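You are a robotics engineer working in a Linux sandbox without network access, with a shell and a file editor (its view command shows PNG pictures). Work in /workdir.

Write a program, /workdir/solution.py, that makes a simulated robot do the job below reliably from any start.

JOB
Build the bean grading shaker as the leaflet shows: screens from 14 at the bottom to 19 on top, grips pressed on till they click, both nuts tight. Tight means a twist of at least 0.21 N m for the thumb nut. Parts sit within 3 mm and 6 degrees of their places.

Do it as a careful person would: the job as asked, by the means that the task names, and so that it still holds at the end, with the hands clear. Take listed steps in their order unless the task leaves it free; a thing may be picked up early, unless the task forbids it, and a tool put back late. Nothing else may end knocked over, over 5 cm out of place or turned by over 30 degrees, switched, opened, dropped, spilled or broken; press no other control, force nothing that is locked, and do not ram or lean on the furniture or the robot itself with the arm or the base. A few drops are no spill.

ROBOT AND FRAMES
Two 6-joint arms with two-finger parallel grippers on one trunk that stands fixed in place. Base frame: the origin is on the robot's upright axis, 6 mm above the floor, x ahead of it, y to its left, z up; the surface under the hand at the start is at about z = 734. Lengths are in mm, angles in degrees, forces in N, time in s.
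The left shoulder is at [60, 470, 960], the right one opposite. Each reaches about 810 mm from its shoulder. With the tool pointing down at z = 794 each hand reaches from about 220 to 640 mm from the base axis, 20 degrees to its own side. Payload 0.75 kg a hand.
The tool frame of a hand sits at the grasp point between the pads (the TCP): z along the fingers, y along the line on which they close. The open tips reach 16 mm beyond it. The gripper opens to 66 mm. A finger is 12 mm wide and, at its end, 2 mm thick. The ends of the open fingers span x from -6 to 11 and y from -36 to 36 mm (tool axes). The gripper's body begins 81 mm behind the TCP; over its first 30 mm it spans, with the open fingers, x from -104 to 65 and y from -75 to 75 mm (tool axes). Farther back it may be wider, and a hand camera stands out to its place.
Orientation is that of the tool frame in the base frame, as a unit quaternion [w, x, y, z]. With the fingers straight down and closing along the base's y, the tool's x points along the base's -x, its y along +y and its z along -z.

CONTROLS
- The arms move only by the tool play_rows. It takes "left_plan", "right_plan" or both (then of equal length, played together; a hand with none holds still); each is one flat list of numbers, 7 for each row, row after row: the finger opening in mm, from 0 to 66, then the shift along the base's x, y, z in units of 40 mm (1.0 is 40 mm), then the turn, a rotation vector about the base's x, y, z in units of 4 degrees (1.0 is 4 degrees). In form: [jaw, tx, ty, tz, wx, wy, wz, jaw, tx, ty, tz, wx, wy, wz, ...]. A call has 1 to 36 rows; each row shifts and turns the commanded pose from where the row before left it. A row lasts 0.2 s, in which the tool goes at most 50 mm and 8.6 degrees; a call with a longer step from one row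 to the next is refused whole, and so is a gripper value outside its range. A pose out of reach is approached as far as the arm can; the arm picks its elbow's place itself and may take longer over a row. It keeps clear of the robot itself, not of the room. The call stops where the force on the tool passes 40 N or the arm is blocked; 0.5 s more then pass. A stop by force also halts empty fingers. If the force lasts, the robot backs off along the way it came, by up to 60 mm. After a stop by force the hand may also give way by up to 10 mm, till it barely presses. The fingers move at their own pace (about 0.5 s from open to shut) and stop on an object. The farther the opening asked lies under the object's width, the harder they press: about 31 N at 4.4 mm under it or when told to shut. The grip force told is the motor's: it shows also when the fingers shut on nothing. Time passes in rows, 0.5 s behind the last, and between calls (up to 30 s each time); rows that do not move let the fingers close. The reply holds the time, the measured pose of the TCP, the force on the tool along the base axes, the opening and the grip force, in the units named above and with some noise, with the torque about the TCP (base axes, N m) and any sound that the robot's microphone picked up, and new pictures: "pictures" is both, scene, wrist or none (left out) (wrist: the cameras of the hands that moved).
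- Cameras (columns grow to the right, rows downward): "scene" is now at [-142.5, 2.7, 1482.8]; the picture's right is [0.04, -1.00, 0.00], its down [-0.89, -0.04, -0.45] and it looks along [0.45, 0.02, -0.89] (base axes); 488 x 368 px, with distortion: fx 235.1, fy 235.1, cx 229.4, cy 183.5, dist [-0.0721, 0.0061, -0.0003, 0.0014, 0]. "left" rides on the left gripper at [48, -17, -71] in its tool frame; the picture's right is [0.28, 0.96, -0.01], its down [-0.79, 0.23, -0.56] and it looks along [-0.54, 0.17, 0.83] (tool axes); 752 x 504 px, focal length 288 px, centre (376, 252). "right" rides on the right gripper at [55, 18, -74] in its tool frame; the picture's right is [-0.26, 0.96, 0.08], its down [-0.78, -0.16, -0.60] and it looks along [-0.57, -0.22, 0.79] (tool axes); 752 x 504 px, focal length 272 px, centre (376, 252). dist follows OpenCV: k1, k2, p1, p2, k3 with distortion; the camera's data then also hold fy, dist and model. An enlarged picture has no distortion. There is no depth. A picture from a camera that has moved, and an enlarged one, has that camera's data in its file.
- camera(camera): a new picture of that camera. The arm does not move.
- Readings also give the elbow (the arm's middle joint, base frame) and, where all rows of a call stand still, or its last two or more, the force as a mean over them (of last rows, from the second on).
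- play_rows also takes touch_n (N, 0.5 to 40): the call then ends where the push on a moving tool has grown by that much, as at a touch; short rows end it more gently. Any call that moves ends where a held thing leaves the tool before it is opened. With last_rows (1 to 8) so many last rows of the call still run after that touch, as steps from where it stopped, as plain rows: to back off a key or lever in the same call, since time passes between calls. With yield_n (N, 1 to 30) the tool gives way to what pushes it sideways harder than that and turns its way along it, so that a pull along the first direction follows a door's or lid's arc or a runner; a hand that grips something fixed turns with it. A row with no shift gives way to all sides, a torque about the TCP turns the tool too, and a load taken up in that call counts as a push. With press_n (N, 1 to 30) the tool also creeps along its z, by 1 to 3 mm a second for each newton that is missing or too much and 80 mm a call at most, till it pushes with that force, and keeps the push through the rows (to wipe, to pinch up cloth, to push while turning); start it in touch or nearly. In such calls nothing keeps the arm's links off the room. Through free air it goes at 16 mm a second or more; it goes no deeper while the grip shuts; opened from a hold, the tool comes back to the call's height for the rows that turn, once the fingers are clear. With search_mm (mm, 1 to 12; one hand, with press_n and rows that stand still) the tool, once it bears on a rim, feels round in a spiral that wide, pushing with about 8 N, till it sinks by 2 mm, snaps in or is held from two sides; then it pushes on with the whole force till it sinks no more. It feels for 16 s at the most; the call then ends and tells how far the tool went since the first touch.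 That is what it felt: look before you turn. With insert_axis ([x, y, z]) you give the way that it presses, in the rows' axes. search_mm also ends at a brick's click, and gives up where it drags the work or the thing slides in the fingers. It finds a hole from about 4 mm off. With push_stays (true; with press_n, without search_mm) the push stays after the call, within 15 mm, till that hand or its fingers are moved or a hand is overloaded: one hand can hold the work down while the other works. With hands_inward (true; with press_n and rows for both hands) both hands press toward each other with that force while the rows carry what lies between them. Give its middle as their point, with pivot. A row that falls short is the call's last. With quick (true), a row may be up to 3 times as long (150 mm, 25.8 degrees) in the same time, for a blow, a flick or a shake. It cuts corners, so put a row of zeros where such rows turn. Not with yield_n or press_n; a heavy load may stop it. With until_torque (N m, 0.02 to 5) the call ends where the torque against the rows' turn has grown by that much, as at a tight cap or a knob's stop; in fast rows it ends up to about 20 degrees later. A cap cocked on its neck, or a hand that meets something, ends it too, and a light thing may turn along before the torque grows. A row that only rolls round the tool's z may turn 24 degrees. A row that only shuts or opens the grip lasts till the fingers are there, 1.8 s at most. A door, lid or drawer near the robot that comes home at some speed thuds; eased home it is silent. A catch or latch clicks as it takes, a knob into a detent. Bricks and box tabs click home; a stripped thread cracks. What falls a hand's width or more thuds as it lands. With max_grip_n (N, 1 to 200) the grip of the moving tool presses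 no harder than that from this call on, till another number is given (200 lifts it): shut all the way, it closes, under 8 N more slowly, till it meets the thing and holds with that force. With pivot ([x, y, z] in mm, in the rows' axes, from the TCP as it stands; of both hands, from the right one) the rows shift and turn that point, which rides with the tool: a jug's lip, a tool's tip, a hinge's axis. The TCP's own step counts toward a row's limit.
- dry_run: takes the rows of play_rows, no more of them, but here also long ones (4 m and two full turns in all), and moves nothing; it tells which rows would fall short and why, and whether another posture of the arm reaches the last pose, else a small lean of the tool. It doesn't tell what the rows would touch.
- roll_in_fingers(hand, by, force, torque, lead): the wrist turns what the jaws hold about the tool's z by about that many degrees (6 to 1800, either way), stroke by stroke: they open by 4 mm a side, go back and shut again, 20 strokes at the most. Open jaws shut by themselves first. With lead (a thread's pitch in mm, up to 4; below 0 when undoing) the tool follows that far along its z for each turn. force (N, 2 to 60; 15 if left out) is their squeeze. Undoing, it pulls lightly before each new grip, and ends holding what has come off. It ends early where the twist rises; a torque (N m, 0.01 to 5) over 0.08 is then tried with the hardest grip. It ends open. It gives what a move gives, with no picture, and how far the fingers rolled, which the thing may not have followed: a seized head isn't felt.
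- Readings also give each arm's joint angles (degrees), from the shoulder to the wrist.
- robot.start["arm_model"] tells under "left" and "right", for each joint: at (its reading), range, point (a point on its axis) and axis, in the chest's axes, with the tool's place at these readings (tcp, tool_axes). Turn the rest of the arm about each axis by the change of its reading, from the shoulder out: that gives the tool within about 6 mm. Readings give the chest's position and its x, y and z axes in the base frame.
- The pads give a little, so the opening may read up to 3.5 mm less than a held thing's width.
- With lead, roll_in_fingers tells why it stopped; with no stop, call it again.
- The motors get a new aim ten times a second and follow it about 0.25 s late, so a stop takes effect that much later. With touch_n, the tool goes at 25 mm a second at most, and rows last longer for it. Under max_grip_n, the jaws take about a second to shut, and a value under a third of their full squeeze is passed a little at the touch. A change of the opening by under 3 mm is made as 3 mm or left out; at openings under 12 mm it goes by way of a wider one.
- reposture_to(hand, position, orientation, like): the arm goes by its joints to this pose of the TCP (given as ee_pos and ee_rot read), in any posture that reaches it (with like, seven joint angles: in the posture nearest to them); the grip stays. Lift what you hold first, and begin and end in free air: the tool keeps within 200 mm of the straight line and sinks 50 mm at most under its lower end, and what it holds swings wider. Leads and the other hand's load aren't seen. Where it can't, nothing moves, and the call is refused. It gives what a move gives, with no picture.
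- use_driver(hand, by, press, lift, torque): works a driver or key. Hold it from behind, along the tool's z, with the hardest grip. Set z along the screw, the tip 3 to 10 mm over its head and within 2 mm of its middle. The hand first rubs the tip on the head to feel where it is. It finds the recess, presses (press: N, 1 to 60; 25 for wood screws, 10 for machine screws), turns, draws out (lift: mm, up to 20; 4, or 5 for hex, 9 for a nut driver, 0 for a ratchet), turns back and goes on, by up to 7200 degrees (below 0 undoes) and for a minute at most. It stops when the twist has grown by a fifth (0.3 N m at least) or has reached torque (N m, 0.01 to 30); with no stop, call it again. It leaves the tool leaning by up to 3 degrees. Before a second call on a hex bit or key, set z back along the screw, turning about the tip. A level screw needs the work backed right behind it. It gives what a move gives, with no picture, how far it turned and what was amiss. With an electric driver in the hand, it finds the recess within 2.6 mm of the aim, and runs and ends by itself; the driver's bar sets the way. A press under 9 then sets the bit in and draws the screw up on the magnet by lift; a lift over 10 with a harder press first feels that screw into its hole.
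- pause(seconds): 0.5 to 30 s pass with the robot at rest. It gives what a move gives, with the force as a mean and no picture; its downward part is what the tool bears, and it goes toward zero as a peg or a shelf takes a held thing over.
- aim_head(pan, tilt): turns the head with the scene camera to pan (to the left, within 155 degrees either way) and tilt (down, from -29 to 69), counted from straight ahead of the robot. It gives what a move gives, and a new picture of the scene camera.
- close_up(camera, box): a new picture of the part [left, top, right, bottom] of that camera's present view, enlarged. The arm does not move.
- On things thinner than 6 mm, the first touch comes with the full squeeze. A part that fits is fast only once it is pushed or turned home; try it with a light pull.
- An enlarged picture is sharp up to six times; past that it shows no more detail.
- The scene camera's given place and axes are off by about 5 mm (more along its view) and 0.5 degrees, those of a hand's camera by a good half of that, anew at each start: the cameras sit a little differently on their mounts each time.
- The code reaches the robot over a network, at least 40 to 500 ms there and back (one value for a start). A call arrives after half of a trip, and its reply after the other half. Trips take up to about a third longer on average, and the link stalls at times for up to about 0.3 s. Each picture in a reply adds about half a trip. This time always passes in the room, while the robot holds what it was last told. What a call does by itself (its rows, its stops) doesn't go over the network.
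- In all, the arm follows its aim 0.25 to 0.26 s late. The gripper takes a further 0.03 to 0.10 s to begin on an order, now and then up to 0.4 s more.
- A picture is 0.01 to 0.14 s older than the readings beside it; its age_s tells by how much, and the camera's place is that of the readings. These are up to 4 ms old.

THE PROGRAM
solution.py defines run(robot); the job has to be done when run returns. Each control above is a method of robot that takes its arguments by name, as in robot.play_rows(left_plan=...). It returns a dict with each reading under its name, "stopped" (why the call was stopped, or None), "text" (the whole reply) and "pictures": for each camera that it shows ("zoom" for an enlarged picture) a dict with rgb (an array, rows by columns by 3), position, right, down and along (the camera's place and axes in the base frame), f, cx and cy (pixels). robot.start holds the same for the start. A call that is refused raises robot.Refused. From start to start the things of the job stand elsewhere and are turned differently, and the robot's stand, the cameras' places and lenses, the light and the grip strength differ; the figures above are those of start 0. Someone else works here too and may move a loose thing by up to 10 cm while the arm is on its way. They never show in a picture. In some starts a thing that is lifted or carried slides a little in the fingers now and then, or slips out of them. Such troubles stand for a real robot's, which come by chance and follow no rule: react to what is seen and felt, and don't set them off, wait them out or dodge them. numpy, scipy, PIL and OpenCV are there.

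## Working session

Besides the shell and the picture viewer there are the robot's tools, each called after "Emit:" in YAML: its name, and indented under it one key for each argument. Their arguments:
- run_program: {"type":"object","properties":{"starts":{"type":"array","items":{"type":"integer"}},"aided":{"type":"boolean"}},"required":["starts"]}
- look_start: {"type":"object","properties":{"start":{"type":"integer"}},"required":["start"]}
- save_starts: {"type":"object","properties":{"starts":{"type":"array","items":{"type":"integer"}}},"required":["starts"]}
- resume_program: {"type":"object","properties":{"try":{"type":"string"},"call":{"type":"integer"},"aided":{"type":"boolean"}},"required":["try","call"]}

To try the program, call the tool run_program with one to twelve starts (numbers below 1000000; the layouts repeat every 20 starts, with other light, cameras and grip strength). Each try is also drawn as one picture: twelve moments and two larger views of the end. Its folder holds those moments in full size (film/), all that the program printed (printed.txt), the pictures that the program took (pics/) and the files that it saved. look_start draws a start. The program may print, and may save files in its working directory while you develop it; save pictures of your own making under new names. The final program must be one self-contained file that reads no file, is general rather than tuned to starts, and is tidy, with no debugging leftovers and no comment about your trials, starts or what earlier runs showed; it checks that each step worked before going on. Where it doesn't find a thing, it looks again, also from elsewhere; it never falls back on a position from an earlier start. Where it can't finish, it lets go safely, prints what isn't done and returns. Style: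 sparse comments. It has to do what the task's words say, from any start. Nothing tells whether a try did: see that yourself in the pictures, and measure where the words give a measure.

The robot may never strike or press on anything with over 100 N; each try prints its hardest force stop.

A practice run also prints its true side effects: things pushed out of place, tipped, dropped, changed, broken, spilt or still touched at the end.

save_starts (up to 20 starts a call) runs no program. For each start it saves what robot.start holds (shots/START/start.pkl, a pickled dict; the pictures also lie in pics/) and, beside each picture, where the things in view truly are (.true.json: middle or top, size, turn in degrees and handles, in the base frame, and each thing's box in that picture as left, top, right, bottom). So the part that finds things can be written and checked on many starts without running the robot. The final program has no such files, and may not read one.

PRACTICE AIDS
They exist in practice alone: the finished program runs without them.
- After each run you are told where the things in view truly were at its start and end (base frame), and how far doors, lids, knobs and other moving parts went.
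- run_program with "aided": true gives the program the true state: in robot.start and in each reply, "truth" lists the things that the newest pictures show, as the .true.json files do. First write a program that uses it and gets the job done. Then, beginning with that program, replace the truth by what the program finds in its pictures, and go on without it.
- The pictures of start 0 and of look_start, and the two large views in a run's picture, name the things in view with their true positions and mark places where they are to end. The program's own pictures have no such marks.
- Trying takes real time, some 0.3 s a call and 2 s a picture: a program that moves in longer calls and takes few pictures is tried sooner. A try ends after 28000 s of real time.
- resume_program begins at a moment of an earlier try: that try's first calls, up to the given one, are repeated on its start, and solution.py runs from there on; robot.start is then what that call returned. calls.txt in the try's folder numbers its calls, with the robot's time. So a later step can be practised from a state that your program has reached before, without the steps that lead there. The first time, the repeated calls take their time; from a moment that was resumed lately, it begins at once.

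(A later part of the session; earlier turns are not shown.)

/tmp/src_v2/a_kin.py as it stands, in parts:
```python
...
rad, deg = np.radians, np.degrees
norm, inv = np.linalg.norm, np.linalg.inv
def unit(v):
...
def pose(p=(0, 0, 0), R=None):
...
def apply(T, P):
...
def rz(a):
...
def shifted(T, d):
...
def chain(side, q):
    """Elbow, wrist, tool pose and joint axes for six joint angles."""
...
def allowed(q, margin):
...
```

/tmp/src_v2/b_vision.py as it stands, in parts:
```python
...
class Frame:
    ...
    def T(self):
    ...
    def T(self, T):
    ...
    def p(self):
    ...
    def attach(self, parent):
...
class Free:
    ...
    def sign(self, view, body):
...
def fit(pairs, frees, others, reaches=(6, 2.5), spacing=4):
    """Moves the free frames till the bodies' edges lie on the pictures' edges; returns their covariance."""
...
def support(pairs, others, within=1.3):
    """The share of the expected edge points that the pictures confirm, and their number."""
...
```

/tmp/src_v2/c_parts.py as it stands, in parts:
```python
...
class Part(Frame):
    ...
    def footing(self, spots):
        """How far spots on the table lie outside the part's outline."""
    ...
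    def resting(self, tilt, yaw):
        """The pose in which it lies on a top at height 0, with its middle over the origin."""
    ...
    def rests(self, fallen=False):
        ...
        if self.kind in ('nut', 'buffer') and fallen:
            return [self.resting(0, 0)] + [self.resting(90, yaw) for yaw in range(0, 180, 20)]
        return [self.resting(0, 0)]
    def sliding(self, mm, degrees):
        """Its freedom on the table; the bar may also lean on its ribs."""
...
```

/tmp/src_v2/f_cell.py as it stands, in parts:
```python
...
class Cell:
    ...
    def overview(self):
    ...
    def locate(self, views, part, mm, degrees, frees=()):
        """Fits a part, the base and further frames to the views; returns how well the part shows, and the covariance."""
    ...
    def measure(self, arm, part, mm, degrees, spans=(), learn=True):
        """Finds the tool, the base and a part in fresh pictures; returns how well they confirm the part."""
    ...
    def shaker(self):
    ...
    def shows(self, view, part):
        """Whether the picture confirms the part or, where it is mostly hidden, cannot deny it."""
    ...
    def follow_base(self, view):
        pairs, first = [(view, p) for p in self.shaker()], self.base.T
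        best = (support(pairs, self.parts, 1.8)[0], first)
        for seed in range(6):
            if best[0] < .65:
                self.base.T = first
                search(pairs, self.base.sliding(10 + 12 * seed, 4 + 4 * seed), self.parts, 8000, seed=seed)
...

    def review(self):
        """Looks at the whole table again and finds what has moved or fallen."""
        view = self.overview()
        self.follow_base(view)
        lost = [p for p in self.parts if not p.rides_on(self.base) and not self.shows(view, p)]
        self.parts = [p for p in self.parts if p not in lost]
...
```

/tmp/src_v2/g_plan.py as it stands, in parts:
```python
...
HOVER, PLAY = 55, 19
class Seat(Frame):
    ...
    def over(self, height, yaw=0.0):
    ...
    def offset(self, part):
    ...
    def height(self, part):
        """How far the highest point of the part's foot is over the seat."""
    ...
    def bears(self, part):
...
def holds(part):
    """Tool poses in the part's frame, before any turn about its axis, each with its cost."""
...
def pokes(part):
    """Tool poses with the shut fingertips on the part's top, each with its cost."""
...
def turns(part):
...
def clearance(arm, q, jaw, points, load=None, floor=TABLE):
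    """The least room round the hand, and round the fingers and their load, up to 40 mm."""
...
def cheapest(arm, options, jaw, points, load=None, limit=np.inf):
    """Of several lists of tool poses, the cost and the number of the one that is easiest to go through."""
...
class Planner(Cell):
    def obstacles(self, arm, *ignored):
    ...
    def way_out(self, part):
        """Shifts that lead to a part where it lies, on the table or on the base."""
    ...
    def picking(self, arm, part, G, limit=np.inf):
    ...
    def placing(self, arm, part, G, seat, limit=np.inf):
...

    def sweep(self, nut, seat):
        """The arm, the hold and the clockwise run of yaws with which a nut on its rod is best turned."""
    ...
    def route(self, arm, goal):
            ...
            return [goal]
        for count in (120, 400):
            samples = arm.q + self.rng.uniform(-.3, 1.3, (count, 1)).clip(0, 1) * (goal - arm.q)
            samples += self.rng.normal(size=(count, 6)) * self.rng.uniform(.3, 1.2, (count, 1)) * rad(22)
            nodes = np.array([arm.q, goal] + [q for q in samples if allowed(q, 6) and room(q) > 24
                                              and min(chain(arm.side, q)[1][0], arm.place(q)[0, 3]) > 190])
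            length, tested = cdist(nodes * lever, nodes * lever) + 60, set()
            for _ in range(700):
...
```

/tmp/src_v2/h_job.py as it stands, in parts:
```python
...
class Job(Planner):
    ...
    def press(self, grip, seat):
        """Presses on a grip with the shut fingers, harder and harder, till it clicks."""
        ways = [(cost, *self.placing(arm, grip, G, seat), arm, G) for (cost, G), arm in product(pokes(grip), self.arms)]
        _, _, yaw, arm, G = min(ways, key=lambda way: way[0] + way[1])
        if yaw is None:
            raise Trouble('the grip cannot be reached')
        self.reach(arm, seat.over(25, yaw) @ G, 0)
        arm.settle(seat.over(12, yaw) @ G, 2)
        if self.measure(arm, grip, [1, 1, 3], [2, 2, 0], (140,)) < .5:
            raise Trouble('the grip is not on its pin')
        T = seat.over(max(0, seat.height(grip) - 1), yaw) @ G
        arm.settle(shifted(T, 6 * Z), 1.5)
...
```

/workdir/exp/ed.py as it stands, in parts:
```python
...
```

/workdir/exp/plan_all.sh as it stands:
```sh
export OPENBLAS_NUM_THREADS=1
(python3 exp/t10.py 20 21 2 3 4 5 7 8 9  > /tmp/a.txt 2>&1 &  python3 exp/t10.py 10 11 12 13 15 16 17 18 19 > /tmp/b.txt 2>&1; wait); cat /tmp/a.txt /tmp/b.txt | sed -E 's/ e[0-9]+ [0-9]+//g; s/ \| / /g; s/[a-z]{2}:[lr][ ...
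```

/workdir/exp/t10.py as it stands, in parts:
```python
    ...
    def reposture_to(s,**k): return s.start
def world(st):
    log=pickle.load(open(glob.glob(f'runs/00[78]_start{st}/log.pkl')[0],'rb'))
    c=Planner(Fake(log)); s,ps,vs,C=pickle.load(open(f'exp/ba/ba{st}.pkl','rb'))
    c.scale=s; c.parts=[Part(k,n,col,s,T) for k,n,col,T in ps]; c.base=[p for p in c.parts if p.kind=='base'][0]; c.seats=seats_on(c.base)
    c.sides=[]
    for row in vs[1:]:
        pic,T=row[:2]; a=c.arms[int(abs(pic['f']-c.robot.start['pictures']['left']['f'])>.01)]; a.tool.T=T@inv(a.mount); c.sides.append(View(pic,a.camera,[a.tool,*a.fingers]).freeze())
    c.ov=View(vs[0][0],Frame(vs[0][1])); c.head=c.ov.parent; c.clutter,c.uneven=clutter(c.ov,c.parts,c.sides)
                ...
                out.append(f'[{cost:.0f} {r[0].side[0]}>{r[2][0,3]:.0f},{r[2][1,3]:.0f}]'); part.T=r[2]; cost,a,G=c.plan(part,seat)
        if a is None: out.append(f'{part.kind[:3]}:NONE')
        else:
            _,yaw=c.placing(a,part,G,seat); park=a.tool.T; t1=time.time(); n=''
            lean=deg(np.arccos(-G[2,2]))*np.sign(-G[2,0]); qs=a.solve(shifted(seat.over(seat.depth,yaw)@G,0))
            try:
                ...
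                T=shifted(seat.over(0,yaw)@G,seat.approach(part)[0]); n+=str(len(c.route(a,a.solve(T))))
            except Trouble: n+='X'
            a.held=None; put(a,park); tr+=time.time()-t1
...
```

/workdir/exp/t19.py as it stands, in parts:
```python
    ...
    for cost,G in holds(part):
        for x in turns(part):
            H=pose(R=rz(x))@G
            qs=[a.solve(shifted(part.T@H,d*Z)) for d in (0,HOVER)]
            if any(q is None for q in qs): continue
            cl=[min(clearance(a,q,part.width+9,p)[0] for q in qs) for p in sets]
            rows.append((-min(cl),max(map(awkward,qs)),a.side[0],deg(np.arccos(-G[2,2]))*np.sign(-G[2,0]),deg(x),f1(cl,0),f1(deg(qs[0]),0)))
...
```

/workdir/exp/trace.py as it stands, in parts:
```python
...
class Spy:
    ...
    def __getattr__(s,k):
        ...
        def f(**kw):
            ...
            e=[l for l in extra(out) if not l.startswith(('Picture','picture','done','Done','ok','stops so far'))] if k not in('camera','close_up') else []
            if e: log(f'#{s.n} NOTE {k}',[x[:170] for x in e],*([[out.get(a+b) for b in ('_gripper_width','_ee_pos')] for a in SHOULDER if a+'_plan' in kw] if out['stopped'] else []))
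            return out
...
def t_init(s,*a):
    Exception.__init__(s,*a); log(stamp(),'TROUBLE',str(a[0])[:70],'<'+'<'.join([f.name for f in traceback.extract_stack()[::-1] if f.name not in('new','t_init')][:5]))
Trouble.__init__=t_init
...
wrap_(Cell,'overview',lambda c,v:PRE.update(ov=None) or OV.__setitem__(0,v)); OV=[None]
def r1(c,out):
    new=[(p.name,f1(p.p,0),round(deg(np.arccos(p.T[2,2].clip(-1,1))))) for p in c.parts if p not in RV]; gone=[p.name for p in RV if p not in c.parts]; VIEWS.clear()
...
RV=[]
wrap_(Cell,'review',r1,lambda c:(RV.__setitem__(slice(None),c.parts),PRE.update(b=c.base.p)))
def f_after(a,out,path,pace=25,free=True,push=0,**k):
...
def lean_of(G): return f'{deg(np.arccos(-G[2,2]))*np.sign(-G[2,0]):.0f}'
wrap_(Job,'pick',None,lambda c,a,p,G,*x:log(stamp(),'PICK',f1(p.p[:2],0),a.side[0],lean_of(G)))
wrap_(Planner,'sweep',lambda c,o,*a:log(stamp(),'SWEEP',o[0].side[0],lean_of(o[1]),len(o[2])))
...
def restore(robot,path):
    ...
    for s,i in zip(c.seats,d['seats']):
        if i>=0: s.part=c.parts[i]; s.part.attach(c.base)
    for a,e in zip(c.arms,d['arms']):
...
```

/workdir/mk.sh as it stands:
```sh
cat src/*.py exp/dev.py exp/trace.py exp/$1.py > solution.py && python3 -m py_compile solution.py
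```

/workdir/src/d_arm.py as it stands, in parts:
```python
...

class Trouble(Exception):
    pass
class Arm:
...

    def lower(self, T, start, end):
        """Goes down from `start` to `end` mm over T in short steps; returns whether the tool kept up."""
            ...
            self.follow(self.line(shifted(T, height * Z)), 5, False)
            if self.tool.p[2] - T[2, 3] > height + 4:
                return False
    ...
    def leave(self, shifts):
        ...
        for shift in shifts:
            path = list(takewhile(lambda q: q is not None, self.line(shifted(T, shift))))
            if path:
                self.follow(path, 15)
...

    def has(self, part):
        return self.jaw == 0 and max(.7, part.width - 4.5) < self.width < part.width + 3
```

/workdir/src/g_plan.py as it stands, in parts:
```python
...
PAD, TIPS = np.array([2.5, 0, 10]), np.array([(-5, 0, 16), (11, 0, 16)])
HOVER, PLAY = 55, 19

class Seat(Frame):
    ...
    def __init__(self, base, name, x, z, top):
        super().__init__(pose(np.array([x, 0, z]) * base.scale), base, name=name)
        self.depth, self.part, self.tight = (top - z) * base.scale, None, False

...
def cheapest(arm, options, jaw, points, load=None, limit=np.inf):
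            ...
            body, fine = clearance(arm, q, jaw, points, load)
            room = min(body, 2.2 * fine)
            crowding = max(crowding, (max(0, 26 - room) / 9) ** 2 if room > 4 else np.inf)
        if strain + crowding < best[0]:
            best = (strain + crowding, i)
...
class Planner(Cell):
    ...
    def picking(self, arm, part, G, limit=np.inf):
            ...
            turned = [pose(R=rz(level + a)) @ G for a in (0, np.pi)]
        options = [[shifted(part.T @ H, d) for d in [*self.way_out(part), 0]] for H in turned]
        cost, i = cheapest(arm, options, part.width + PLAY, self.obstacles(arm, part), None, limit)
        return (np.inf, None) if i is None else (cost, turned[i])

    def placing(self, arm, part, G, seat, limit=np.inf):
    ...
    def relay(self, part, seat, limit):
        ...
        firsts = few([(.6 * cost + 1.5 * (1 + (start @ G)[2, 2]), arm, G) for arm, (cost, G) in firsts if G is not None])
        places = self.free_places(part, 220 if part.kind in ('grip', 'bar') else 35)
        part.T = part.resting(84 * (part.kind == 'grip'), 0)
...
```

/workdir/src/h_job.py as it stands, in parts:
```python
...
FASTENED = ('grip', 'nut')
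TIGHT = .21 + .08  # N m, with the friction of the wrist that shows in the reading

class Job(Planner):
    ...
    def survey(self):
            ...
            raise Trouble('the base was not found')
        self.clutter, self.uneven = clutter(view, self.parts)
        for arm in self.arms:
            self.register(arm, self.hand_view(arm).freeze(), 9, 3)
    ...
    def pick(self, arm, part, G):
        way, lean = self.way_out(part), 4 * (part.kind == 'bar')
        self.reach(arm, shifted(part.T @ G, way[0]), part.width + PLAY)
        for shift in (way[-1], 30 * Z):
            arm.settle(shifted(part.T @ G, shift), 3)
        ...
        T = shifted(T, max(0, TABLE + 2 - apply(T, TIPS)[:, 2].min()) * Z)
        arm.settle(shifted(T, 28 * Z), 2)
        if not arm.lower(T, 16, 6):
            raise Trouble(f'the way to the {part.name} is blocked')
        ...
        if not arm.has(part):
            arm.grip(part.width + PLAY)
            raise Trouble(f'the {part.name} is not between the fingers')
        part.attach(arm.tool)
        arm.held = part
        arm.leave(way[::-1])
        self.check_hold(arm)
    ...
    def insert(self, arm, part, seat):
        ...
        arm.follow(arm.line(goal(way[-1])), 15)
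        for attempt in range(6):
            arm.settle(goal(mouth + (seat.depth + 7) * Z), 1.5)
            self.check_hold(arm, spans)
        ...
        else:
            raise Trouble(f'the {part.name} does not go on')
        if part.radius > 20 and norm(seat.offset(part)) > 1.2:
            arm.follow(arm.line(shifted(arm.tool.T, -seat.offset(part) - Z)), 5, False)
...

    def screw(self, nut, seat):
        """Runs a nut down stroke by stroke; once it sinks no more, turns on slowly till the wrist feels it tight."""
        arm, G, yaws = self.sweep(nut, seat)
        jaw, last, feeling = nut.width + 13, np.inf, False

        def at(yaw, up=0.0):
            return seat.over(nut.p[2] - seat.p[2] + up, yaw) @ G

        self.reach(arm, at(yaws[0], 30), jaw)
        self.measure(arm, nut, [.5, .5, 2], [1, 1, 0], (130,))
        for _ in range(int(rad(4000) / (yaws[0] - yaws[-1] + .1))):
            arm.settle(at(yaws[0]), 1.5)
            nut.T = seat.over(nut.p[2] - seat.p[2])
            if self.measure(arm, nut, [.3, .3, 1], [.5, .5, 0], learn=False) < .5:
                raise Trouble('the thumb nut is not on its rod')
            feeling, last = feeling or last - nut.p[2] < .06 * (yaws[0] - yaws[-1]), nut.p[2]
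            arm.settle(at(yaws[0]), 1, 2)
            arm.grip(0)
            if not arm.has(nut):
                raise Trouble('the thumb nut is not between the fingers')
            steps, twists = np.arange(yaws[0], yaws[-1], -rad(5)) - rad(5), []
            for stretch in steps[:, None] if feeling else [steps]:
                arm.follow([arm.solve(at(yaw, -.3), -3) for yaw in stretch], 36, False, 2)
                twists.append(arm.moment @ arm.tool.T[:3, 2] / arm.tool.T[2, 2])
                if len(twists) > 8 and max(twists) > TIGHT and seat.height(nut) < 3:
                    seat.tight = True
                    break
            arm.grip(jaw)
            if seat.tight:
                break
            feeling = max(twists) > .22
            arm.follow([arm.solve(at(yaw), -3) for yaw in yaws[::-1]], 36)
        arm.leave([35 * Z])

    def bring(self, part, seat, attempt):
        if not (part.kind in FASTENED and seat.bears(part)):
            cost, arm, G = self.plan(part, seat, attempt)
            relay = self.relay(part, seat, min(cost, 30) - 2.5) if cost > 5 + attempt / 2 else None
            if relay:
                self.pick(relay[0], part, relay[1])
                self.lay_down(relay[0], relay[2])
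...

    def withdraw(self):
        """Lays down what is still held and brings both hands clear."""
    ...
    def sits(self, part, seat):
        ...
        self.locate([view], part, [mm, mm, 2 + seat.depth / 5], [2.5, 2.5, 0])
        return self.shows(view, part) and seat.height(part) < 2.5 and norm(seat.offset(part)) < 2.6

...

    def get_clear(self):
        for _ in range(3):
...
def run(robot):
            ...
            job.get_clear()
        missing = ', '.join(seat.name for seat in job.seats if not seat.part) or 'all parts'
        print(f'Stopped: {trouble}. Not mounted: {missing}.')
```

```bash
cd /workdir && cat > /tmp/p.py <<'EOF'
exec(open('exp/ed.py').read())
sub('src/c_parts.py',"self.resting(90, yaw) for yaw in range(0, 180, 20)","self.resting(90, yaw) for yaw in range(-170, 0, 20)")
sub('src/d_arm.py',
'''    def lower(self, T, start, end):''','''    def lower(self, T, start, end, slack=4):''',
'> height + 4:','> height + slack:',
'''            path = list(takewhile(lambda q: q is not None, self.line(shifted(T, shift))))
''','''            path = within_reach(self.line(shifted(T, shift)))
''',
'''class Trouble(''','''def within_reach(path):
    return list(takewhile(lambda q: q is not None, path))


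class Trouble(''',
'''    def has(self, part):''','''    def stroke(self, poses, torque, opening):
        """Turns what it grips till that torque resists, lets go and turns back; returns why the turn stopped."""
        path = within_reach([self.q] + [self.solve(T, -3) for T in poses])
        with suppress(Trouble):
            self.follow(path, 25, False, 2, until_torque=torque)
        stopped, reached = self.reply['stopped'] or '', np.argmin(norm(np.array(path) - self.q, axis=1))
        self.grip(opening)
        self.follow(path[reached::-1], 36)
        return stopped

    def has(self, part):''')
sub('src/g_plan.py',
"HOVER, PLAY = 55, 19","HOVER, PLAY = 55, 9",
"self.depth, self.part, self.tight = (top - z) * base.scale, None, False","self.depth, self.part = (top - z) * base.scale, None\n        self.caught = self.done = False",
'''            room = min(body, 2.2 * fine)
            crowding = max(crowding, (max(0, 26 - room) / 9) ** 2 if room > 4 else np.inf)
''','''            crowding = max(crowding, (max(0, 26 - min(body, 2.2 * fine)) / 9) ** 2 if body > 4 and fine > -1 else np.inf)
''',
'''        options = [[shifted(part.T @ H, d) for d in [*self.way_out(part), 0]] for H in turned]
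        cost, i = cheapest(arm, options, part.width + PLAY, self.obstacles(arm, part), None, limit)
        return (np.inf, None) if i is None else (cost, turned[i])
''','''        way, points = [*self.way_out(part), 0], self.obstacles(arm, part)
        cost, i = cheapest(arm, [[shifted(part.T @ H, d) for d in way] for H in turned], part.width + PLAY, points, None, limit)
        if i is None and part.kind in ('nut', 'buffer') and len(way) == 2:
            # Off centre between wide open fingers, a small part can be swept out of a corner.
            turned = [H @ pose(side * (66 - PLAY - part.width) / 2 * Y) for H in turned for side in (-1, 1)]
            cost, i = cheapest(arm, [[shifted(part.T @ H, d) for d in way] for H in turned], 66, points, None, limit - 8)
            cost += 8
        return (np.inf, None) if i is None else (cost, turned[i])
''',
"places = self.free_places(part, 220 if part.kind in ('grip', 'bar') else 35)","places = self.free_places(part, (220 if part.kind in ('grip', 'bar') else 35) * (3 if limit > 15 else 1))")
sub('src/f_cell.py',
'''        best = (support(pairs, self.parts, 1.8)[0], first)
        for seed in range(6):
            if best[0] < .65:
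''','''        fit(pairs, [self.base.sliding(2, 1)], self.parts)
        best = (support(pairs, self.parts, 1.8)[0], self.base.T)
        for seed in range(6):
            if best[0] < .8 - .03 * seed:
''',
'''    def review(self):
        """Looks at the whole table again and finds what has moved or fallen."""
        view = self.overview()
        self.follow_base(view)
''','''    def review(self, view):
        """Finds the loose parts again that have moved or fallen."""
''')
sub('src/h_job.py',
"TIGHT = .21 + .08  # N m, with the friction of the wrist that shows in the reading","TIGHT = .21  # N m; a stop on torque counts only what lies beyond the friction of the joints",
"""        self.clutter, self.uneven = clutter(view, self.parts)
        self.first,""","""        self.clutter, self.uneven = clutter(view, self.parts, [seen for arm in self.arms for _, seen, _ in arm.sightings])
        self.first,""",
"""        self.reach(arm, shifted(part.T @ G, way[0]), part.width + PLAY)
""","""        aside = inv(G)[1, 3] * (part.radius < 20)
        jaw = part.width + PLAY + 2 * abs(aside)
        room = clearance(arm, arm.solve(part.T @ G), jaw, self.obstacles(arm, part))[1]
        jaw = min(66, jaw + np.clip(room - PLAY / 2, 0, 10))
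        self.reach(arm, shifted(part.T @ G, way[0]), jaw)
""",
"""        arm.settle(shifted(T, 28 * Z), 2)
        if not arm.lower(T, 16, 6):""","""        arm.settle(shifted(T, 28 * Z), 2 if room > 10 else 1)
        if not arm.lower(T, 16, 5, 6):""",
"""            arm.grip(part.width + PLAY)
""","""            arm.grip(jaw)
""",
"""        arm.held = part
        arm.leave""","""        arm.held, part.local = part, shifted(part.local, -aside * Y)
        arm.leave""")
between('src/h_job.py',"        for attempt in range(6):\n            arm.settle(goal(mouth","        else:\n            raise Trouble(f'the {part.name} does not go on')",
'''        started = False
        for attempt in range(9):
            if not started:
                # The cameras are least sure along the head's line of sight, so later tries zigzag that way.
                aim = mouth + .35 * attempt * (-1) ** attempt * X + self.rng.normal() * .08 * attempt * Y
                turn = self.rng.normal() * rad(.1) * attempt
                arm.settle(goal(aim + (seat.depth + 7) * Z, turn), 1.5)
                self.check_hold(arm, spans)
                arm.settle(goal(aim + (seat.depth + 3) * Z, turn), .7)
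            start, end = min(seat.depth, seat.height(part)) - 5, seat.depth - 8 if part.kind == 'nut' else -3
            arm.lower(goal(aim, turn), start, end, 7 if started else 4)
            self.check_hold(arm, spans, False)
            if seat.bears(part) and seat.height(part) < (12 if part.kind in FASTENED else 3):
                break
            started = seat.bears(part) and not started
''')
between('src/h_job.py',"    def screw(","    def withdraw(",'''    def screw(self, nut, seat):
        """Runs a nut down stroke by stroke till it resists, then tightens it in short strokes."""
        arm, G, yaws = self.sweep(nut, seat)
        jaw, stopped, resisted = nut.width + 13, '', 0

        def at(yaw, up=0.0):
            return seat.over(np.clip(nut.p[2] - seat.p[2], -2, seat.depth) + up, yaw)

        self.reach(arm, at(yaws[0], 30) @ G, jaw)
        self.measure(arm, nut, [.5, .5, 2], [1, 1, 0], (130,))
        for _ in range(8 + int(rad(3600) / (yaws[0] - yaws[-1] + .1))):
            arm.settle(at(yaws[0]) @ G, 1.5)
            nut.T = at(0)
            if self.measure(arm, nut, [.3, .3, 1], [.5, .5, 0], learn=False) < .5:
                raise Trouble('the thumb nut is not on its rod')
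            arm.settle(at(yaws[0]) @ G, 1, 2)
            arm.grip(0)
            if not arm.has(nut):
                raise Trouble('the thumb nut is not between the fingers')
            seat.caught |= seat.height(nut) < 3
            seated = bool(stopped) and seat.caught
            stopped = arm.stroke([at(yaw, -.3) @ G for yaw in yaws[1:4 if seated else None]], TIGHT if seated else .05, jaw)
            resisted += (1 + seated) * (seat.caught and 'torque' in stopped)
            if resisted >= 5:
                seat.done = True
                break
        arm.leave([35 * Z])

    def bring(self, part, seat, attempt):
        cost, arm, G = self.plan(part, seat, attempt)
        relay = self.relay(part, seat, min(cost, 30) - 2.5) if cost > 5 + attempt / 2 else None
        if relay:
            self.pick(relay[0], part, relay[1])
            self.lay_down(relay[0], relay[2])
            self.measure(relay[0], part, [6, 6, 0], [0, 0, 12])
            cost, arm, G = self.plan(part, seat)
        if arm is None:
            raise Trouble(f'the {part.name} cannot be reached')
        self.pick(arm, part, G)
        self.insert(arm, part, seat)

''')
between('src/h_job.py',"        return self.shows(view, part) and seat.height(part) < 2.5","    def get_clear(",'''        highest = seat.depth if part.kind in FASTENED else 3.5 if part.radius > 20 else 2.4
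        if not self.shows(view, part) or seat.height(part) > highest:
            return False
        if part.radius > 20:
            part.T = seat.T
            self.locate([view], part, [mm, mm, 0], 0)
        return norm(seat.offset(part)) < 2.6

    def judge(self, part, seat):
        part.attach(self.base)
        if part.kind == 'grip' and self.clicked():
            part.T, seat.caught, seat.done = seat.T, True, True
        seat.part = part if seat.caught or self.sits(part, seat) else None
        if not seat.part:
            part.attach(None)
        elif part.kind not in FASTENED:
            seat.done = True

    def mount(self, seat):
        fault = 'it does not sit right'
        for arm in self.arms:
            arm.heard = ''
        for attempt in range(8):
            part = seat.part
            try:
                if not part:
                    part = self.loose(seat)
                    self.bring(part, seat, attempt)
                    part.attach(self.base)
                if part.kind == 'grip' and not self.clicked():
                    self.press(part, seat)
                if part.kind == 'nut':
                    self.screw(part, seat)
                self.park()
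            except (Trouble, self.robot.Refused, ValueError) as trouble:
                fault = trouble
                self.get_clear()
            view = self.overview()
            self.follow_base(view)
            if part:
                self.judge(part, seat)
            self.review(view)
            if seat.done:
                return
        raise Trouble(f'the {seat.name} could not be mounted: {fault}')

''')
sub('src/h_job.py',"for seat in job.seats if not seat.part)","for seat in job.seats if not seat.done)")
sub('exp/trace.py',"def r1(c,out):","def r1(c,out,*a):","wrap_(Cell,'review',r1,lambda c:(RV.__setitem__(slice(None),c.parts),PRE.update(b=c.base.p)))",
"""wrap_(Cell,'review',r1,lambda c,v:RV.__setitem__(slice(None),c.parts))
wrap_(Cell,'follow_base',lambda c,o,v:log(stamp(),'  base',f1(c.base.p-PRE['b']),'%.2f'%support([(v,p) for p in c.shaker()],c.parts,1.8)[0]),lambda c,v:PRE.update(b=c.base.p))
wrap_(Arm,'stroke',lambda a,o,ps,tq,j:log(stamp(),' stroke',len(ps),tq,o[:60]))""",
"    Exception.__init__(s,*a); log(","    Exception.__init__(s,*a); 'torque grew' in str(a[0]) or log(",
"if e: log(f'#{s.n} NOTE","if e and 'torque grew' not in e[0] or len(e)>1: log(f'#{s.n} NOTE",
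"s.part=c.parts[i]; s.part.attach(c.base)","s.part=c.parts[i]; s.part.attach(c.base); s.done=True",
"f1(p.p[:2],0),a.side[0],lean_of(G)))","f1(p.p[:2],0),a.side[0],lean_of(G)+'aside'*bool(p.radius<20 and abs(inv(G)[1,3])>5)))")
sub('exp/t10.py',"def world(st):\n","""def world(st):
    if st in (26,34):
        d=pickle.load(open(f'runs/022_start{st}/step0.pkl','rb')); c=Planner(Fake([(0,d['start'])])); c.scale=d['scale']; c.clutter,c.uneven=d['clutter']
        c.parts=[Part(k,n,col,c.scale,T) for k,n,col,T,_ in d['parts']]; c.base=[p for p in c.parts if p.kind=='base'][0]; c.seats=seats_on(c.base)
        for a in c.arms: put(a,a.home)
        return c
""")
sub('exp/plan_all.sh',"8 9  >","8 9 26 34 >")
EOF
python3 /tmp/p.py && time sh exp/plan_all.sh
```

```text
20 . [12 r>513,-423] . . sc:l+52 5.7 . sc:r-40 4.6 . sc:l+52 4.4 . . ba:r-40 4.8 . . nu:l+48 4.1 . 15s 4s 5789
21 . [inf r>361,-354] . . . . . . . . . . . . . . 12s 4s 3035
2 [8 l>316,372] . [inf r>306,-161] . . . . sc:l-40 1.0X . . . . . . . . . 16s 8s 6085
3 [7 l>461,406] . . . . . . . . . . . . . . . 12s 5s 5928
4 . . . sc:l+52 5.7 . . . sc:l+56 5.9 . . . . . nu:l+48 4.4 . 17s 5s 5742
5 . . . . . . . . . . . . . . . 11s 5s 8246
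7 . [8 r>340,-282] . . . . . . . . . . . . . . 10s 3s 4349
8 . [inf r>375,-326] . . . . . . . . . . . . . . 11s 3s 3695
9 . [inf r>429,-381] . . sc:l+56 4.2 . sc:l+56 4.1 . sc:l+56 4.2 . . . . . . . 10s 4s 4627
26 . . . . . . . . . . . . . . . 8s 4s 3337
34 . . . . . . sc:l+56 6.9 . . . . . . . nu:r+44 4.5 11s 4s 3620
10 . . . . . . . . . . [7 r>396,-194] . . . . . 13s 3s 4868
11 . [inf r>351,-437] . . [8 l>340,44] . . sc:r+64 7.6 . sc:l+56 6.5 . . . bu:l+48 6.8 . [5 l>424,86] . . 35s 6s 5084
12 gr:l-48 5.3 . . sc:l+56 6.0 . sc:l+56 6.3 . [6 l>368,142] . . . ba:l+52 5.1 buf:NONE . . . 35s 3s 3469
13 . . . . . . . . . . . . . . . 8s 4s 3294
15 . gr:r+60 5.8 . . . . sc:l-48 4.9 e81 X . . . ba:l-44 5.3 . . . . 12s 8s 6405
16 . . . . . . . . . . [7 l>410,226] . . . . . 11s 4s 6537
17 gr:l+60 4.6 . . [5 l>326,44] . . sc:l+56 4.9 . sc:l+56 4.1 . . . . . . . 13s 3s 5317
18 [5 l>399,320] . . . . . . . . . . ba:l+52 4.6 . . . . 9s 2s 3776
19 [7 l>436,326] . [inf r>446,-313] . . . . sc:l+48 4.7 . . . . ba:l+52 6.2 . . . . 14s 3s 5490
real	3m12.875s
user	6m14.455s
sys	0m2.067s
```

```bash
cd /workdir && sed -i 's/for x in turns(part):/for x,sd in product(turns(part),(-18,18)):/; s/H=pose(R=rz(x))@G/H=pose(R=rz(x))@G@pose(sd*Y)/; s/cl=\[min(clearance(a,q,part.width+9,p)\[0\] for q in qs) for p in sets\]/cl=[min(clearance(a,q,66,p)[k] for q in qs) for k in (0,1) for p in sets]/' exp/t19.py && export OPENBLAS_NUM_THREADS=1 && python3 exp/t19.py; sed -i "s/except Trouble: n+='X'/except Trouble: n+='X'; print('ROUTE',st,n,f1(part.p,0),f1(deg(a.q),0),f1(deg(a.solve(T)),0),[f1(clearance(a,q,a.jaw,c.obstacles(a),a.held and (a.held.local,a.held.hull),TABLE+25),0) for q in (a.q,a.solve(T))])/" exp/t10.py; (python3 exp/t10.py 2 & python3 exp/t10.py 15; wait) | grep ROUTE
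```

```text
   10.8 5.8 l +48 320 [14 -5 -11 -2 40 1 -0 30] [-41 68 47 3 17 -3]
   11.1 4.5 l +60 300 [-11 -11 -11 -11 40 -8 -10 13] [-38 67 56 -93 19 105]
   11.2 5.4 l -48 130 [2 -9 -11 -7 40 -3 -10 21] [-42 67 49 -21 17 -155]
   11.3 4.5 l +56 300 [-2 -11 -2 -5 40 -7 -10 11] [-39 67 53 -73 18 84]
   11.5 4.7 l +52 300 [6 -11 -5 -5 40 -4 -10 13] [-39 68 50 -53 21 65]
   12.0 5.2 l +48 330 [14 -4 -11 -12 40 0 -9 32] [-44 68 47 30 21 -38]
   12.4 2.9 r +60 60 [-8 -12 -11 -9 40 -9 -10 40] [32 65 60 94 24 -110]
   13.2 5.5 l +48 310 [14 -7 -11 -13 40 -3 -8 24] [-42 68 47 -19 18 24]
   14.3 5.0 l -48 150 [2 -6 -11 -14 40 -3 -9 29] [-44 67 49 32 20 140]
   14.4 2.8 r +56 60 [-0 -14 -11 -2 40 -6 -10 40] [32 65 58 79 23 -95]
ROUTE 15 X [608 17 738] [0 -17 104 -0 93 65] [-33 59 51 -26 26 -146] ['[40 40]', '[17 28]']
ROUTE 2 1X [541 121 793] [-24 45 75 -45 38 -107] [-76 32 81 38 82 62] ['[40 30]', '[40 25]']
```

```bash
cd /workdir && cat > /tmp/p.py <<'EOF'
exec(open('exp/ed.py').read())
between('src/g_plan.py',"        way, points = [*self.way_out(part), 0]","        return (np.inf, None) if i is None else (cost, turned[i])",
'''        options = [[shifted(part.T @ H, d) for d in [*self.way_out(part), 0]] for H in turned]
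        cost, i = cheapest(arm, options, part.width + PLAY, self.obstacles(arm, part), None, limit)
''')
sub('src/g_plan.py',
'''        for count in (120, 400):
''','''        exits = [arm.solve(shifted(T, length * unit(way))) for T in (arm.place(arm.q), arm.place(goal))
                 for way in (Z, -X, arm.sign * Y, -T[:3, 2], arm.sign * Y - X) for length in (50, 120, 240)]
        exits = [q for q in exits if q is not None and clear(q)]
        for count in (120, 400, 800):
''',
'''            nodes = np.array([arm.q, goal] + [q for q in samples if allowed(q, 6) and room(q) > 24
                                              and min(chain(arm.side, q)[1][0], arm.place(q)[0, 3]) > 190])
''','''            free = exits + [q for q in samples if allowed(q, 6) and room(q) > 24]
            nodes = np.array([arm.q, goal] + [q for q in free if min(chain(arm.side, q)[1][0], arm.place(q)[0, 3]) > 190])
''',
'''    def sweep(self''','''    def touching(self, part, seat, options):
        """The cost, the arm and the best of the given tool poses at a part on its seat, in the seat's frame."""
        best = (np.inf, None, None)
        for (cost, G), arm in product(options, self.arms):
            strain, yaw = self.placing(arm, part, G, seat, best[0] - cost)
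            if yaw is not None:
                best = (cost + strain, arm, pose(R=rz(yaw)) @ G)
        return best

    def freeing(self, part, seat):
        """A lengthwise shift of the shaker after which a part behind it can be reached."""
        first, shaker = self.base.T, self.shaker()
        points = np.vstack([self.uneven, self.obstacles(self.arms[0], *shaker)])
        points = points[self.base.footing(points) > 0]
        for shift in np.outer([45, -45, 90, -90], first[:3, 0]):
            self.base.T = shifted(first, shift)
            helps = np.sum(self.base.footing(points) < 0) < 12 and self.plan(part, seat)[1]
            self.base.T = first
            if helps:
                return shift
        raise Trouble(f'the {part.name} cannot be reached')

    def sweep(self''')
sub('src/h_job.py',
"""        aside = inv(G)[1, 3] * (part.radius < 20)
        jaw = part.width + PLAY + 2 * abs(aside)
        room = clearance(arm, arm.solve(part.T @ G), jaw, self.obstacles(arm, part))[1]
        jaw = min(66, jaw + np.clip(room - PLAY / 2, 0, 10))
""","""        room = clearance(arm, arm.solve(part.T @ G), part.width + PLAY, self.obstacles(arm, part))[1]
        jaw = part.width + PLAY + np.clip(room - PLAY / 2, 0, 10)
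""","arm.held, part.local = part, shifted(part.local, -aside * Y)","arm.held = part",
'''        ways = [(cost, *self.placing(arm, grip, G, seat), arm, G) for (cost, G), arm in product(pokes(grip), self.arms)]
        _, _, yaw, arm, G = min(ways, key=lambda way: way[0] + way[1])
        if yaw is None:
''','''        _, arm, G = self.touching(grip, seat, pokes(grip))
        if arm is None:
''',"seat.over(25, yaw)","seat.over(25)","seat.over(12, yaw)","seat.over(12)","seat.height(grip) - 1), yaw)","seat.height(grip) - 1))",
'''    def bring(self''','''    def slide_shaker(self, shift):
        ways = [(*self.touching(seat.part, seat, holds(seat.part)), seat) for seat in self.seats[:2] if seat.done]
        _, arm, G, seat = min(ways, key=lambda way: way[0] - (way[3].p - self.base.p) @ shift / 4000, default=[None] * 4)
        if arm is None:
            raise Trouble('the shaker is in the way and cannot be moved')
        self.reach(arm, seat.over(45) @ G, seat.part.width + 14)
        self.measure(arm, seat.part, 0, 0, (200,))
        arm.settle(seat.over(20) @ G, 2)
        arm.settle(seat.T @ G, 1.5)
        arm.grip(0)
        start = arm.tool.p
        if arm.has(seat.part):
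            arm.follow(within_reach([arm.q] + arm.line(shifted(arm.tool.T, shift))), 4, False)
        arm.grip(seat.part.width + 14)
        self.base.T = shifted(self.base.T, (arm.tool.p - start) * [1, 1, 0])
        arm.leave([45 * Z])
        self.park()
        self.follow_base(self.overview())

    def bring(self''',
'''        if arm is None:
            raise Trouble(f'the {part.name} cannot be reached')
        self.pick''','''        if arm is None:
            self.slide_shaker(self.freeing(part, seat))
            cost, arm, G = self.plan(part, seat)
        if arm is None:
            raise Trouble(f'the {part.name} cannot be reached')
        self.pick''')
sub('exp/t10.py',"        if a is None: out","""        if a is None:
            with suppress(Trouble):
                d=c.freeing(part,seat); out.append('SLIDE'+f1(d,0)+str([round(c.touching(s.part,s,holds(s.part))[0],1) for s in c.seats[:2]])); c.base.T=shifted(c.base.T,d); cost,a,G=c.plan(part,seat)
        if a is None: out""")
EOF
python3 /tmp/p.py; export OPENBLAS_NUM_THREADS=1; (python3 exp/t10.py 2 15 & python3 exp/t10.py 12; wait) | cut -c1-520
```

```text
2 [8 l>316,372] | gr:l+44 0.9 e111 12 | [inf r>306,-161] | gr:r+52 1.3 e104 23 | pa:r+0 2.4 e52 13 | sc:l+0 0.8 e71 13 | sc:r-44 1.4 e78 12 | sc:l-40 1.0 e74 13 | sc:r+32 2.6 e68 14 | sc:l+24 0.6 e68 12 | sc:r-44 1.2 e70 13 | li:l-24 0.5 e69 13 | ba:l-40 3.6 e83 23 | bu:l+24 0.3 e79 12 | bu:r+32 0.5 e76 22 | nu:l+24 0.3 e79 12 | nu:r-32 0.6 e76 12 13s 7s 6085
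12 gr:l-48 5.3 e72 22 | gr:r+64 3.3 e70 12 | pa:r-40 1.5 e78 22 | [6 l>368,142] | sc:r-40 1.7 e77 22 | sc:r-40 1.4 e77 13 | [6 l>340,184] | sc:r-44 2.7 e77 22 | sc:r+40 3.2 e73 14 | sc:l+56 5.7 e49 13 | sc:r+32 0.9 e69 13 | li:r+32 0.7 e68 12 | ba:l+52 5.1 e58 12 | buf:NONE | bu:r+32 0.7 e70 12 | nu:l+44 2.1 e62 12 | nu:r+40 1.1 e79 12 26s 4s 3469
15 gr:l+56 1.8 e102 12 | gr:r+60 5.8 e73 12 | pa:l+48 2.0 e83 22 | sc:l+0 1.5 e75 14 | sc:r+48 2.5 e59 14 | sc:l-40 2.0 e97 13 | sc:l-48 4.9 e81 25 | sc:l+0 0.4 e69 13 | sc:r+56 2.5 e61 13 | li:l-16 0.2 e70 13 | ba:l-44 5.3 e93 23 | bu:l+16 0.1 e78 12 | bu:r+44 1.2 e71 12 | nu:l+16 0.1 e78 12 | nu:r+44 1.6 e66 12 12s 5s 6405
```

```bash
cd /workdir && cat > exp/t19.py <<'EOF'
__name__='x'
exec(open('exp/t10.py').read())
c=world(12)
for seat in c.seats[:11]:
    part=min([p for p in c.parts if p.name==seat.name and p.parent is None],key=lambda p:p.p[1]*np.sign(seat.local[0,3]))
    part.attach(c.base); part.T=seat.T; seat.part=part
seat=c.seats[11]; part=min([p for p in c.parts if p.name==seat.name],key=lambda p:p.p[1]*np.sign(seat.local[0,3]))
first=c.base.T
pts=np.vstack([c.uneven,c.obstacles(c.arms[0],*c.shaker())]); pts=pts[c.base.footing(pts)>0]
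for d in [(45,0),(-45,0),(70,0),(90,0),(-90,0),(0,-45),(0,-90),(32,-32)]:
    c.base.T=first@pose([*d,0]); hit=pts[c.base.footing(pts)<0]
    print(d,len(hit),f1(hit[:3],0),c.plan(part,seat)[0],min(c.picking(a,part,G)[0] for (_,G),a in product(holds(part),c.arms)),[round(c.touching(s.part,s,holds(s.part))[0],1) for s in c.seats[:2]])
for piv,ang in product((-100,100),(-15,15,-25,25)):
    c.base.T=first@pose([piv,0,0],rz(rad(ang)))@pose([-piv,0,0]); hit=pts[c.base.footing(pts)<0]
    print(piv,ang,len(hit),f1(hit[:1],0),c.plan(part,seat)[0])
print([(p.name,f1(p.p,0)) for p in c.parts if p.parent is None])
EOF
OPENBLAS_NUM_THREADS=1 python3 exp/t19.py
```

```text
(45, 0) 28 [551 -213 738 549 -207 738 544 -203 738] inf inf [np.float64(0.9), np.float64(0.9)]
(-45, 0) 13 [425 39 738 425 48 738 434 12 738] inf inf [np.float64(0.9), np.float64(1.0)]
(70, 0) 40 [551 -213 738 549 -207 738 544 -203 738] inf inf [np.float64(1.3), np.float64(0.9)]
(90, 0) 40 [551 -213 738 549 -207 738 544 -203 738] inf inf [np.float64(1.9), np.float64(0.9)]
(-90, 0) 15 [425 39 738 425 48 738 425 57 738] inf inf [np.float64(0.9), np.float64(1.0)]
(0, -45) 98 [398 -51 738 398 -42 738 398 -33 738] inf inf [np.float64(0.9), np.float64(0.9)]
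(0, -90) 192 [353 -51 738 353 -42 738 353 -33 738] 4.42938227753231 5.462303795887185 [np.float64(0.7), np.float64(0.9)]
(32, -32) 51 [416 -69 738 416 -60 738 416 -51 738] inf inf [np.float64(0.9), np.float64(0.9)]
-100 -15 53 [425 -141 738] inf
-100 15 0 [] inf
-100 -25 91 [398 -141 738] inf
-100 25 28 [594 -11 738] inf
100 -15 12 [589 -14 738] inf
100 15 66 [398 -33 738] inf
100 -25 40 [607 -20 738] inf
100 25 104 [380 -60 738] 8.160092744121227
[('base', '[466 -78 738]'), ('buffer', '[541 -213 738]'), ('buffer', '[597 -20 738]'), ('thumb nut', '[529 353 738]'), ('thumb nut', '[706 -400 738]')]
```

```bash
cd /workdir && sed -i '/^pts=np.vstack/,$d' exp/t19.py && cat >> exp/t19.py <<'EOF'
for sh in (45,90):
  c.base.T=first@pose([sh,0,0]); rows=[]; print(f1(c.base.p))
  for a in c.arms:
    sets=[c.clutter,apply(c.base.T,c.base.points),np.vstack([apply(s.part.T,s.part.points) for s in c.seats[2:10]]),np.vstack([apply(s.part.T,s.part.points) for s in c.seats[:2]+c.seats[10:11]])]
    for cost,G in holds(part):
        for x in turns(part):
            H=pose(R=rz(x))@G
            qs=[a.solve(shifted(part.T@H,d*Z)) for d in (0,HOVER)]
            if any(q is None for q in qs): continue
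            cl=[min(clearance(a,q,part.width+9,p)[k] for q in qs) for k in (0,1) for p in sets]
            rows.append((-min(cl),max(map(awkward,qs)),a.side[0],deg(np.arccos(-G[2,2]))*np.sign(-G[2,0]),deg(x),f1(cl,0),f1(deg(qs[0]),0)))
  for r in sorted(rows)[:4]: print('   %.1f %.1f %s %+.0f %.0f'%r[:5],*r[5:])
EOF
OPENBLAS_NUM_THREADS=1 python3 exp/t19.py
```

```text
[515.5 -103.5 738.0]
   6.6 5.8 l +48 320 [14 -6 4 -7 40 1 27 6] [-43 68 47 7 18 -9]
   9.8 5.6 l -48 130 [2 2 2 -10 40 1 34 14] [-40 68 47 -24 18 -151]
   11.0 5.5 l +52 330 [6 -11 -2 -7 40 -0 24 5] [-46 68 49 46 17 -54]
   21.6 3.1 r +64 20 [-17 -18 -22 -17 40 -8 -9 2] [47 64 65 -113 26 127]
[525.6 -147.4 738.0]
   -1.9 5.8 l +48 320 [14 14 14 3 40 2 40 27] [-43 68 47 7 18 -9]
   -0.5 5.6 l -48 130 [2 2 2 2 40 0 40 34] [-40 68 47 -24 18 -151]
   7.6 5.5 l +52 330 [6 6 6 -8 40 -0 40 17] [-46 68 49 46 17 -54]
   7.6 3.8 r +48 10 [14 -5 -8 -3 40 6 24 9] [48 68 47 -52 35 73]
```

```bash
cd /workdir && cat > exp/t19.py <<'EOF'
__name__='x'
exec(open('exp/t10.py').read())
c=world(12)
seat=c.seats[11]; part=min([p for p in c.parts if p.name==seat.name],key=lambda p:p.p[1]*np.sign(seat.local[0,3]))
for sds in ((0,),(-18,18)):
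  rows=[]
  for a in c.arms:
    sets=[c.obstacles(a,part,c.base),apply(c.base.T,c.base.points)]
    for cost,G in holds(part):
        for x,sd in product(rad(np.arange(0,360,5)),sds):
            H=pose(R=rz(x))@G@pose(sd*Y)
            qs=[a.solve(shifted(part.T@H,d*Z)) for d in (0,HOVER)]
            if any(q is None for q in qs): continue
            cl=[min(clearance(a,q,66 if sd else part.width+9,p)[k] for q in qs) for k in (0,1) for p in sets]
            rows.append((-min(cl),max(map(awkward,qs)),a.side[0],deg(np.arccos(-G[2,2]))*np.sign(-G[2,0]),deg(x),sd,f1(cl,0),f1(deg(qs[0]),0)))
  for r in sorted(rows)[:5]: print('   %.1f %.1f %s %+.0f %.0f'%r[:5],*r[5:])
print([ (j['range']) for j in c.robot.start['arm_model']['left']['joints']])
EOF
OPENBLAS_NUM_THREADS=1 python3 exp/t19.py
```

```text
   4.1 4.5 r -40 195 0 [18 -4 27 7] [46 68 44 -33 37 -128]
   4.6 2.5 r +52 15 0 [7 -5 28 0] [47 65 55 -65 28 83]
   4.7 3.6 r +44 15 0 [21 -5 26 7] [46 67 47 -41 33 59]
   4.7 4.0 r +40 20 0 [29 -5 25 9] [44 67 45 -28 34 44]
   4.8 3.0 r +44 20 0 [21 -5 26 7] [45 65 51 -38 29 53]
   3.7 3.3 r +40 15 -18 [29 -4 -1 10] [44 65 48 -33 35 51]
   4.5 5.2 l +48 330 18 [14 -4 35 0] [-44 68 47 30 21 -38]
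   4.5 4.2 r +40 10 -18 [29 -4 2 9] [45 67 45 -35 40 57]
   4.5 3.0 r +44 10 -18 [21 -4 3 7] [46 66 50 -44 35 66]
   4.6 2.3 r +48 20 -18 [14 -5 -3 5] [44 62 59 -53 22 68]Traceback (most recent call last):
  File "/workdir/exp/t19.py", line 17, in <module>
    print([ (j['range']) for j in c.robot.start['arm_model']['left']['joints']])
                                  ~~~~~~~~~~~~~~~~~~~~~~~~~~~~~~~~~~^^^^^^^^^^
KeyError: 'joints'
```

```bash
cd /workdir && python3 - <<'EOF'
import pickle
d=pickle.load(open('runs/022_start22/step0.pkl','rb'))
m=d['start']['arm_model']['left']
for k,v in m.items(): print(k,v)
EOF
grep -l "dry_run" exp/*.py; grep -h -i -E "dry|short" runs/00[2-6]*/printed.txt | cut -c1-260 | head -12
```

```text
at [37.87, -4.37, 0.0, 98.18, 0.09, 86.75, 37.74]
range [[-175.0, 175.0], [-104.0, 70.0], [0.0, 0.0], [2.0, 178.0], [-175.0, 175.0], [-105.0, 126.0], [-175.0, 175.0]]
point [[60.0, 470.0, -48.1], [60.0, 470.0, 0.0], [60.0, 470.0, 0.0], [88.8, 447.6, 303.7], [246.4, 325.1, 290.3], [325.1, 263.8, 283.7], [324.2, 264.3, 178.9]]
axis [[0.0, 0.0, -1.0], [0.6139, 0.7894, 0.0], [0.0, 0.0, 0.0], [0.6139, 0.7894, 0.0], [-0.7876, 0.6126, 0.0666], [0.6138, 0.7894, -0.0016], [0.0088, -0.0049, 0.9999]]
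slides [False, False, False, False, False, False, False]
tcp [323.4, 264.8, 84.0]
tool_axes [[-1.0, 0.0014, 0.008], [0.0014, 1.0, 0.0049], [-0.008, 0.0049, -1.0]]
exp/e9.py
{'stopped': None, 'text': 'right hand would fall short: row 1, 2, 3 (row 1: joint 5 at its end (1 is at the shoulder); short by 121.0 mm and 0.0 degrees; no clear posture reaches the last pose from here)', 'right hand would fall short': 'row 1, 2, 3 (row 1: jo
```

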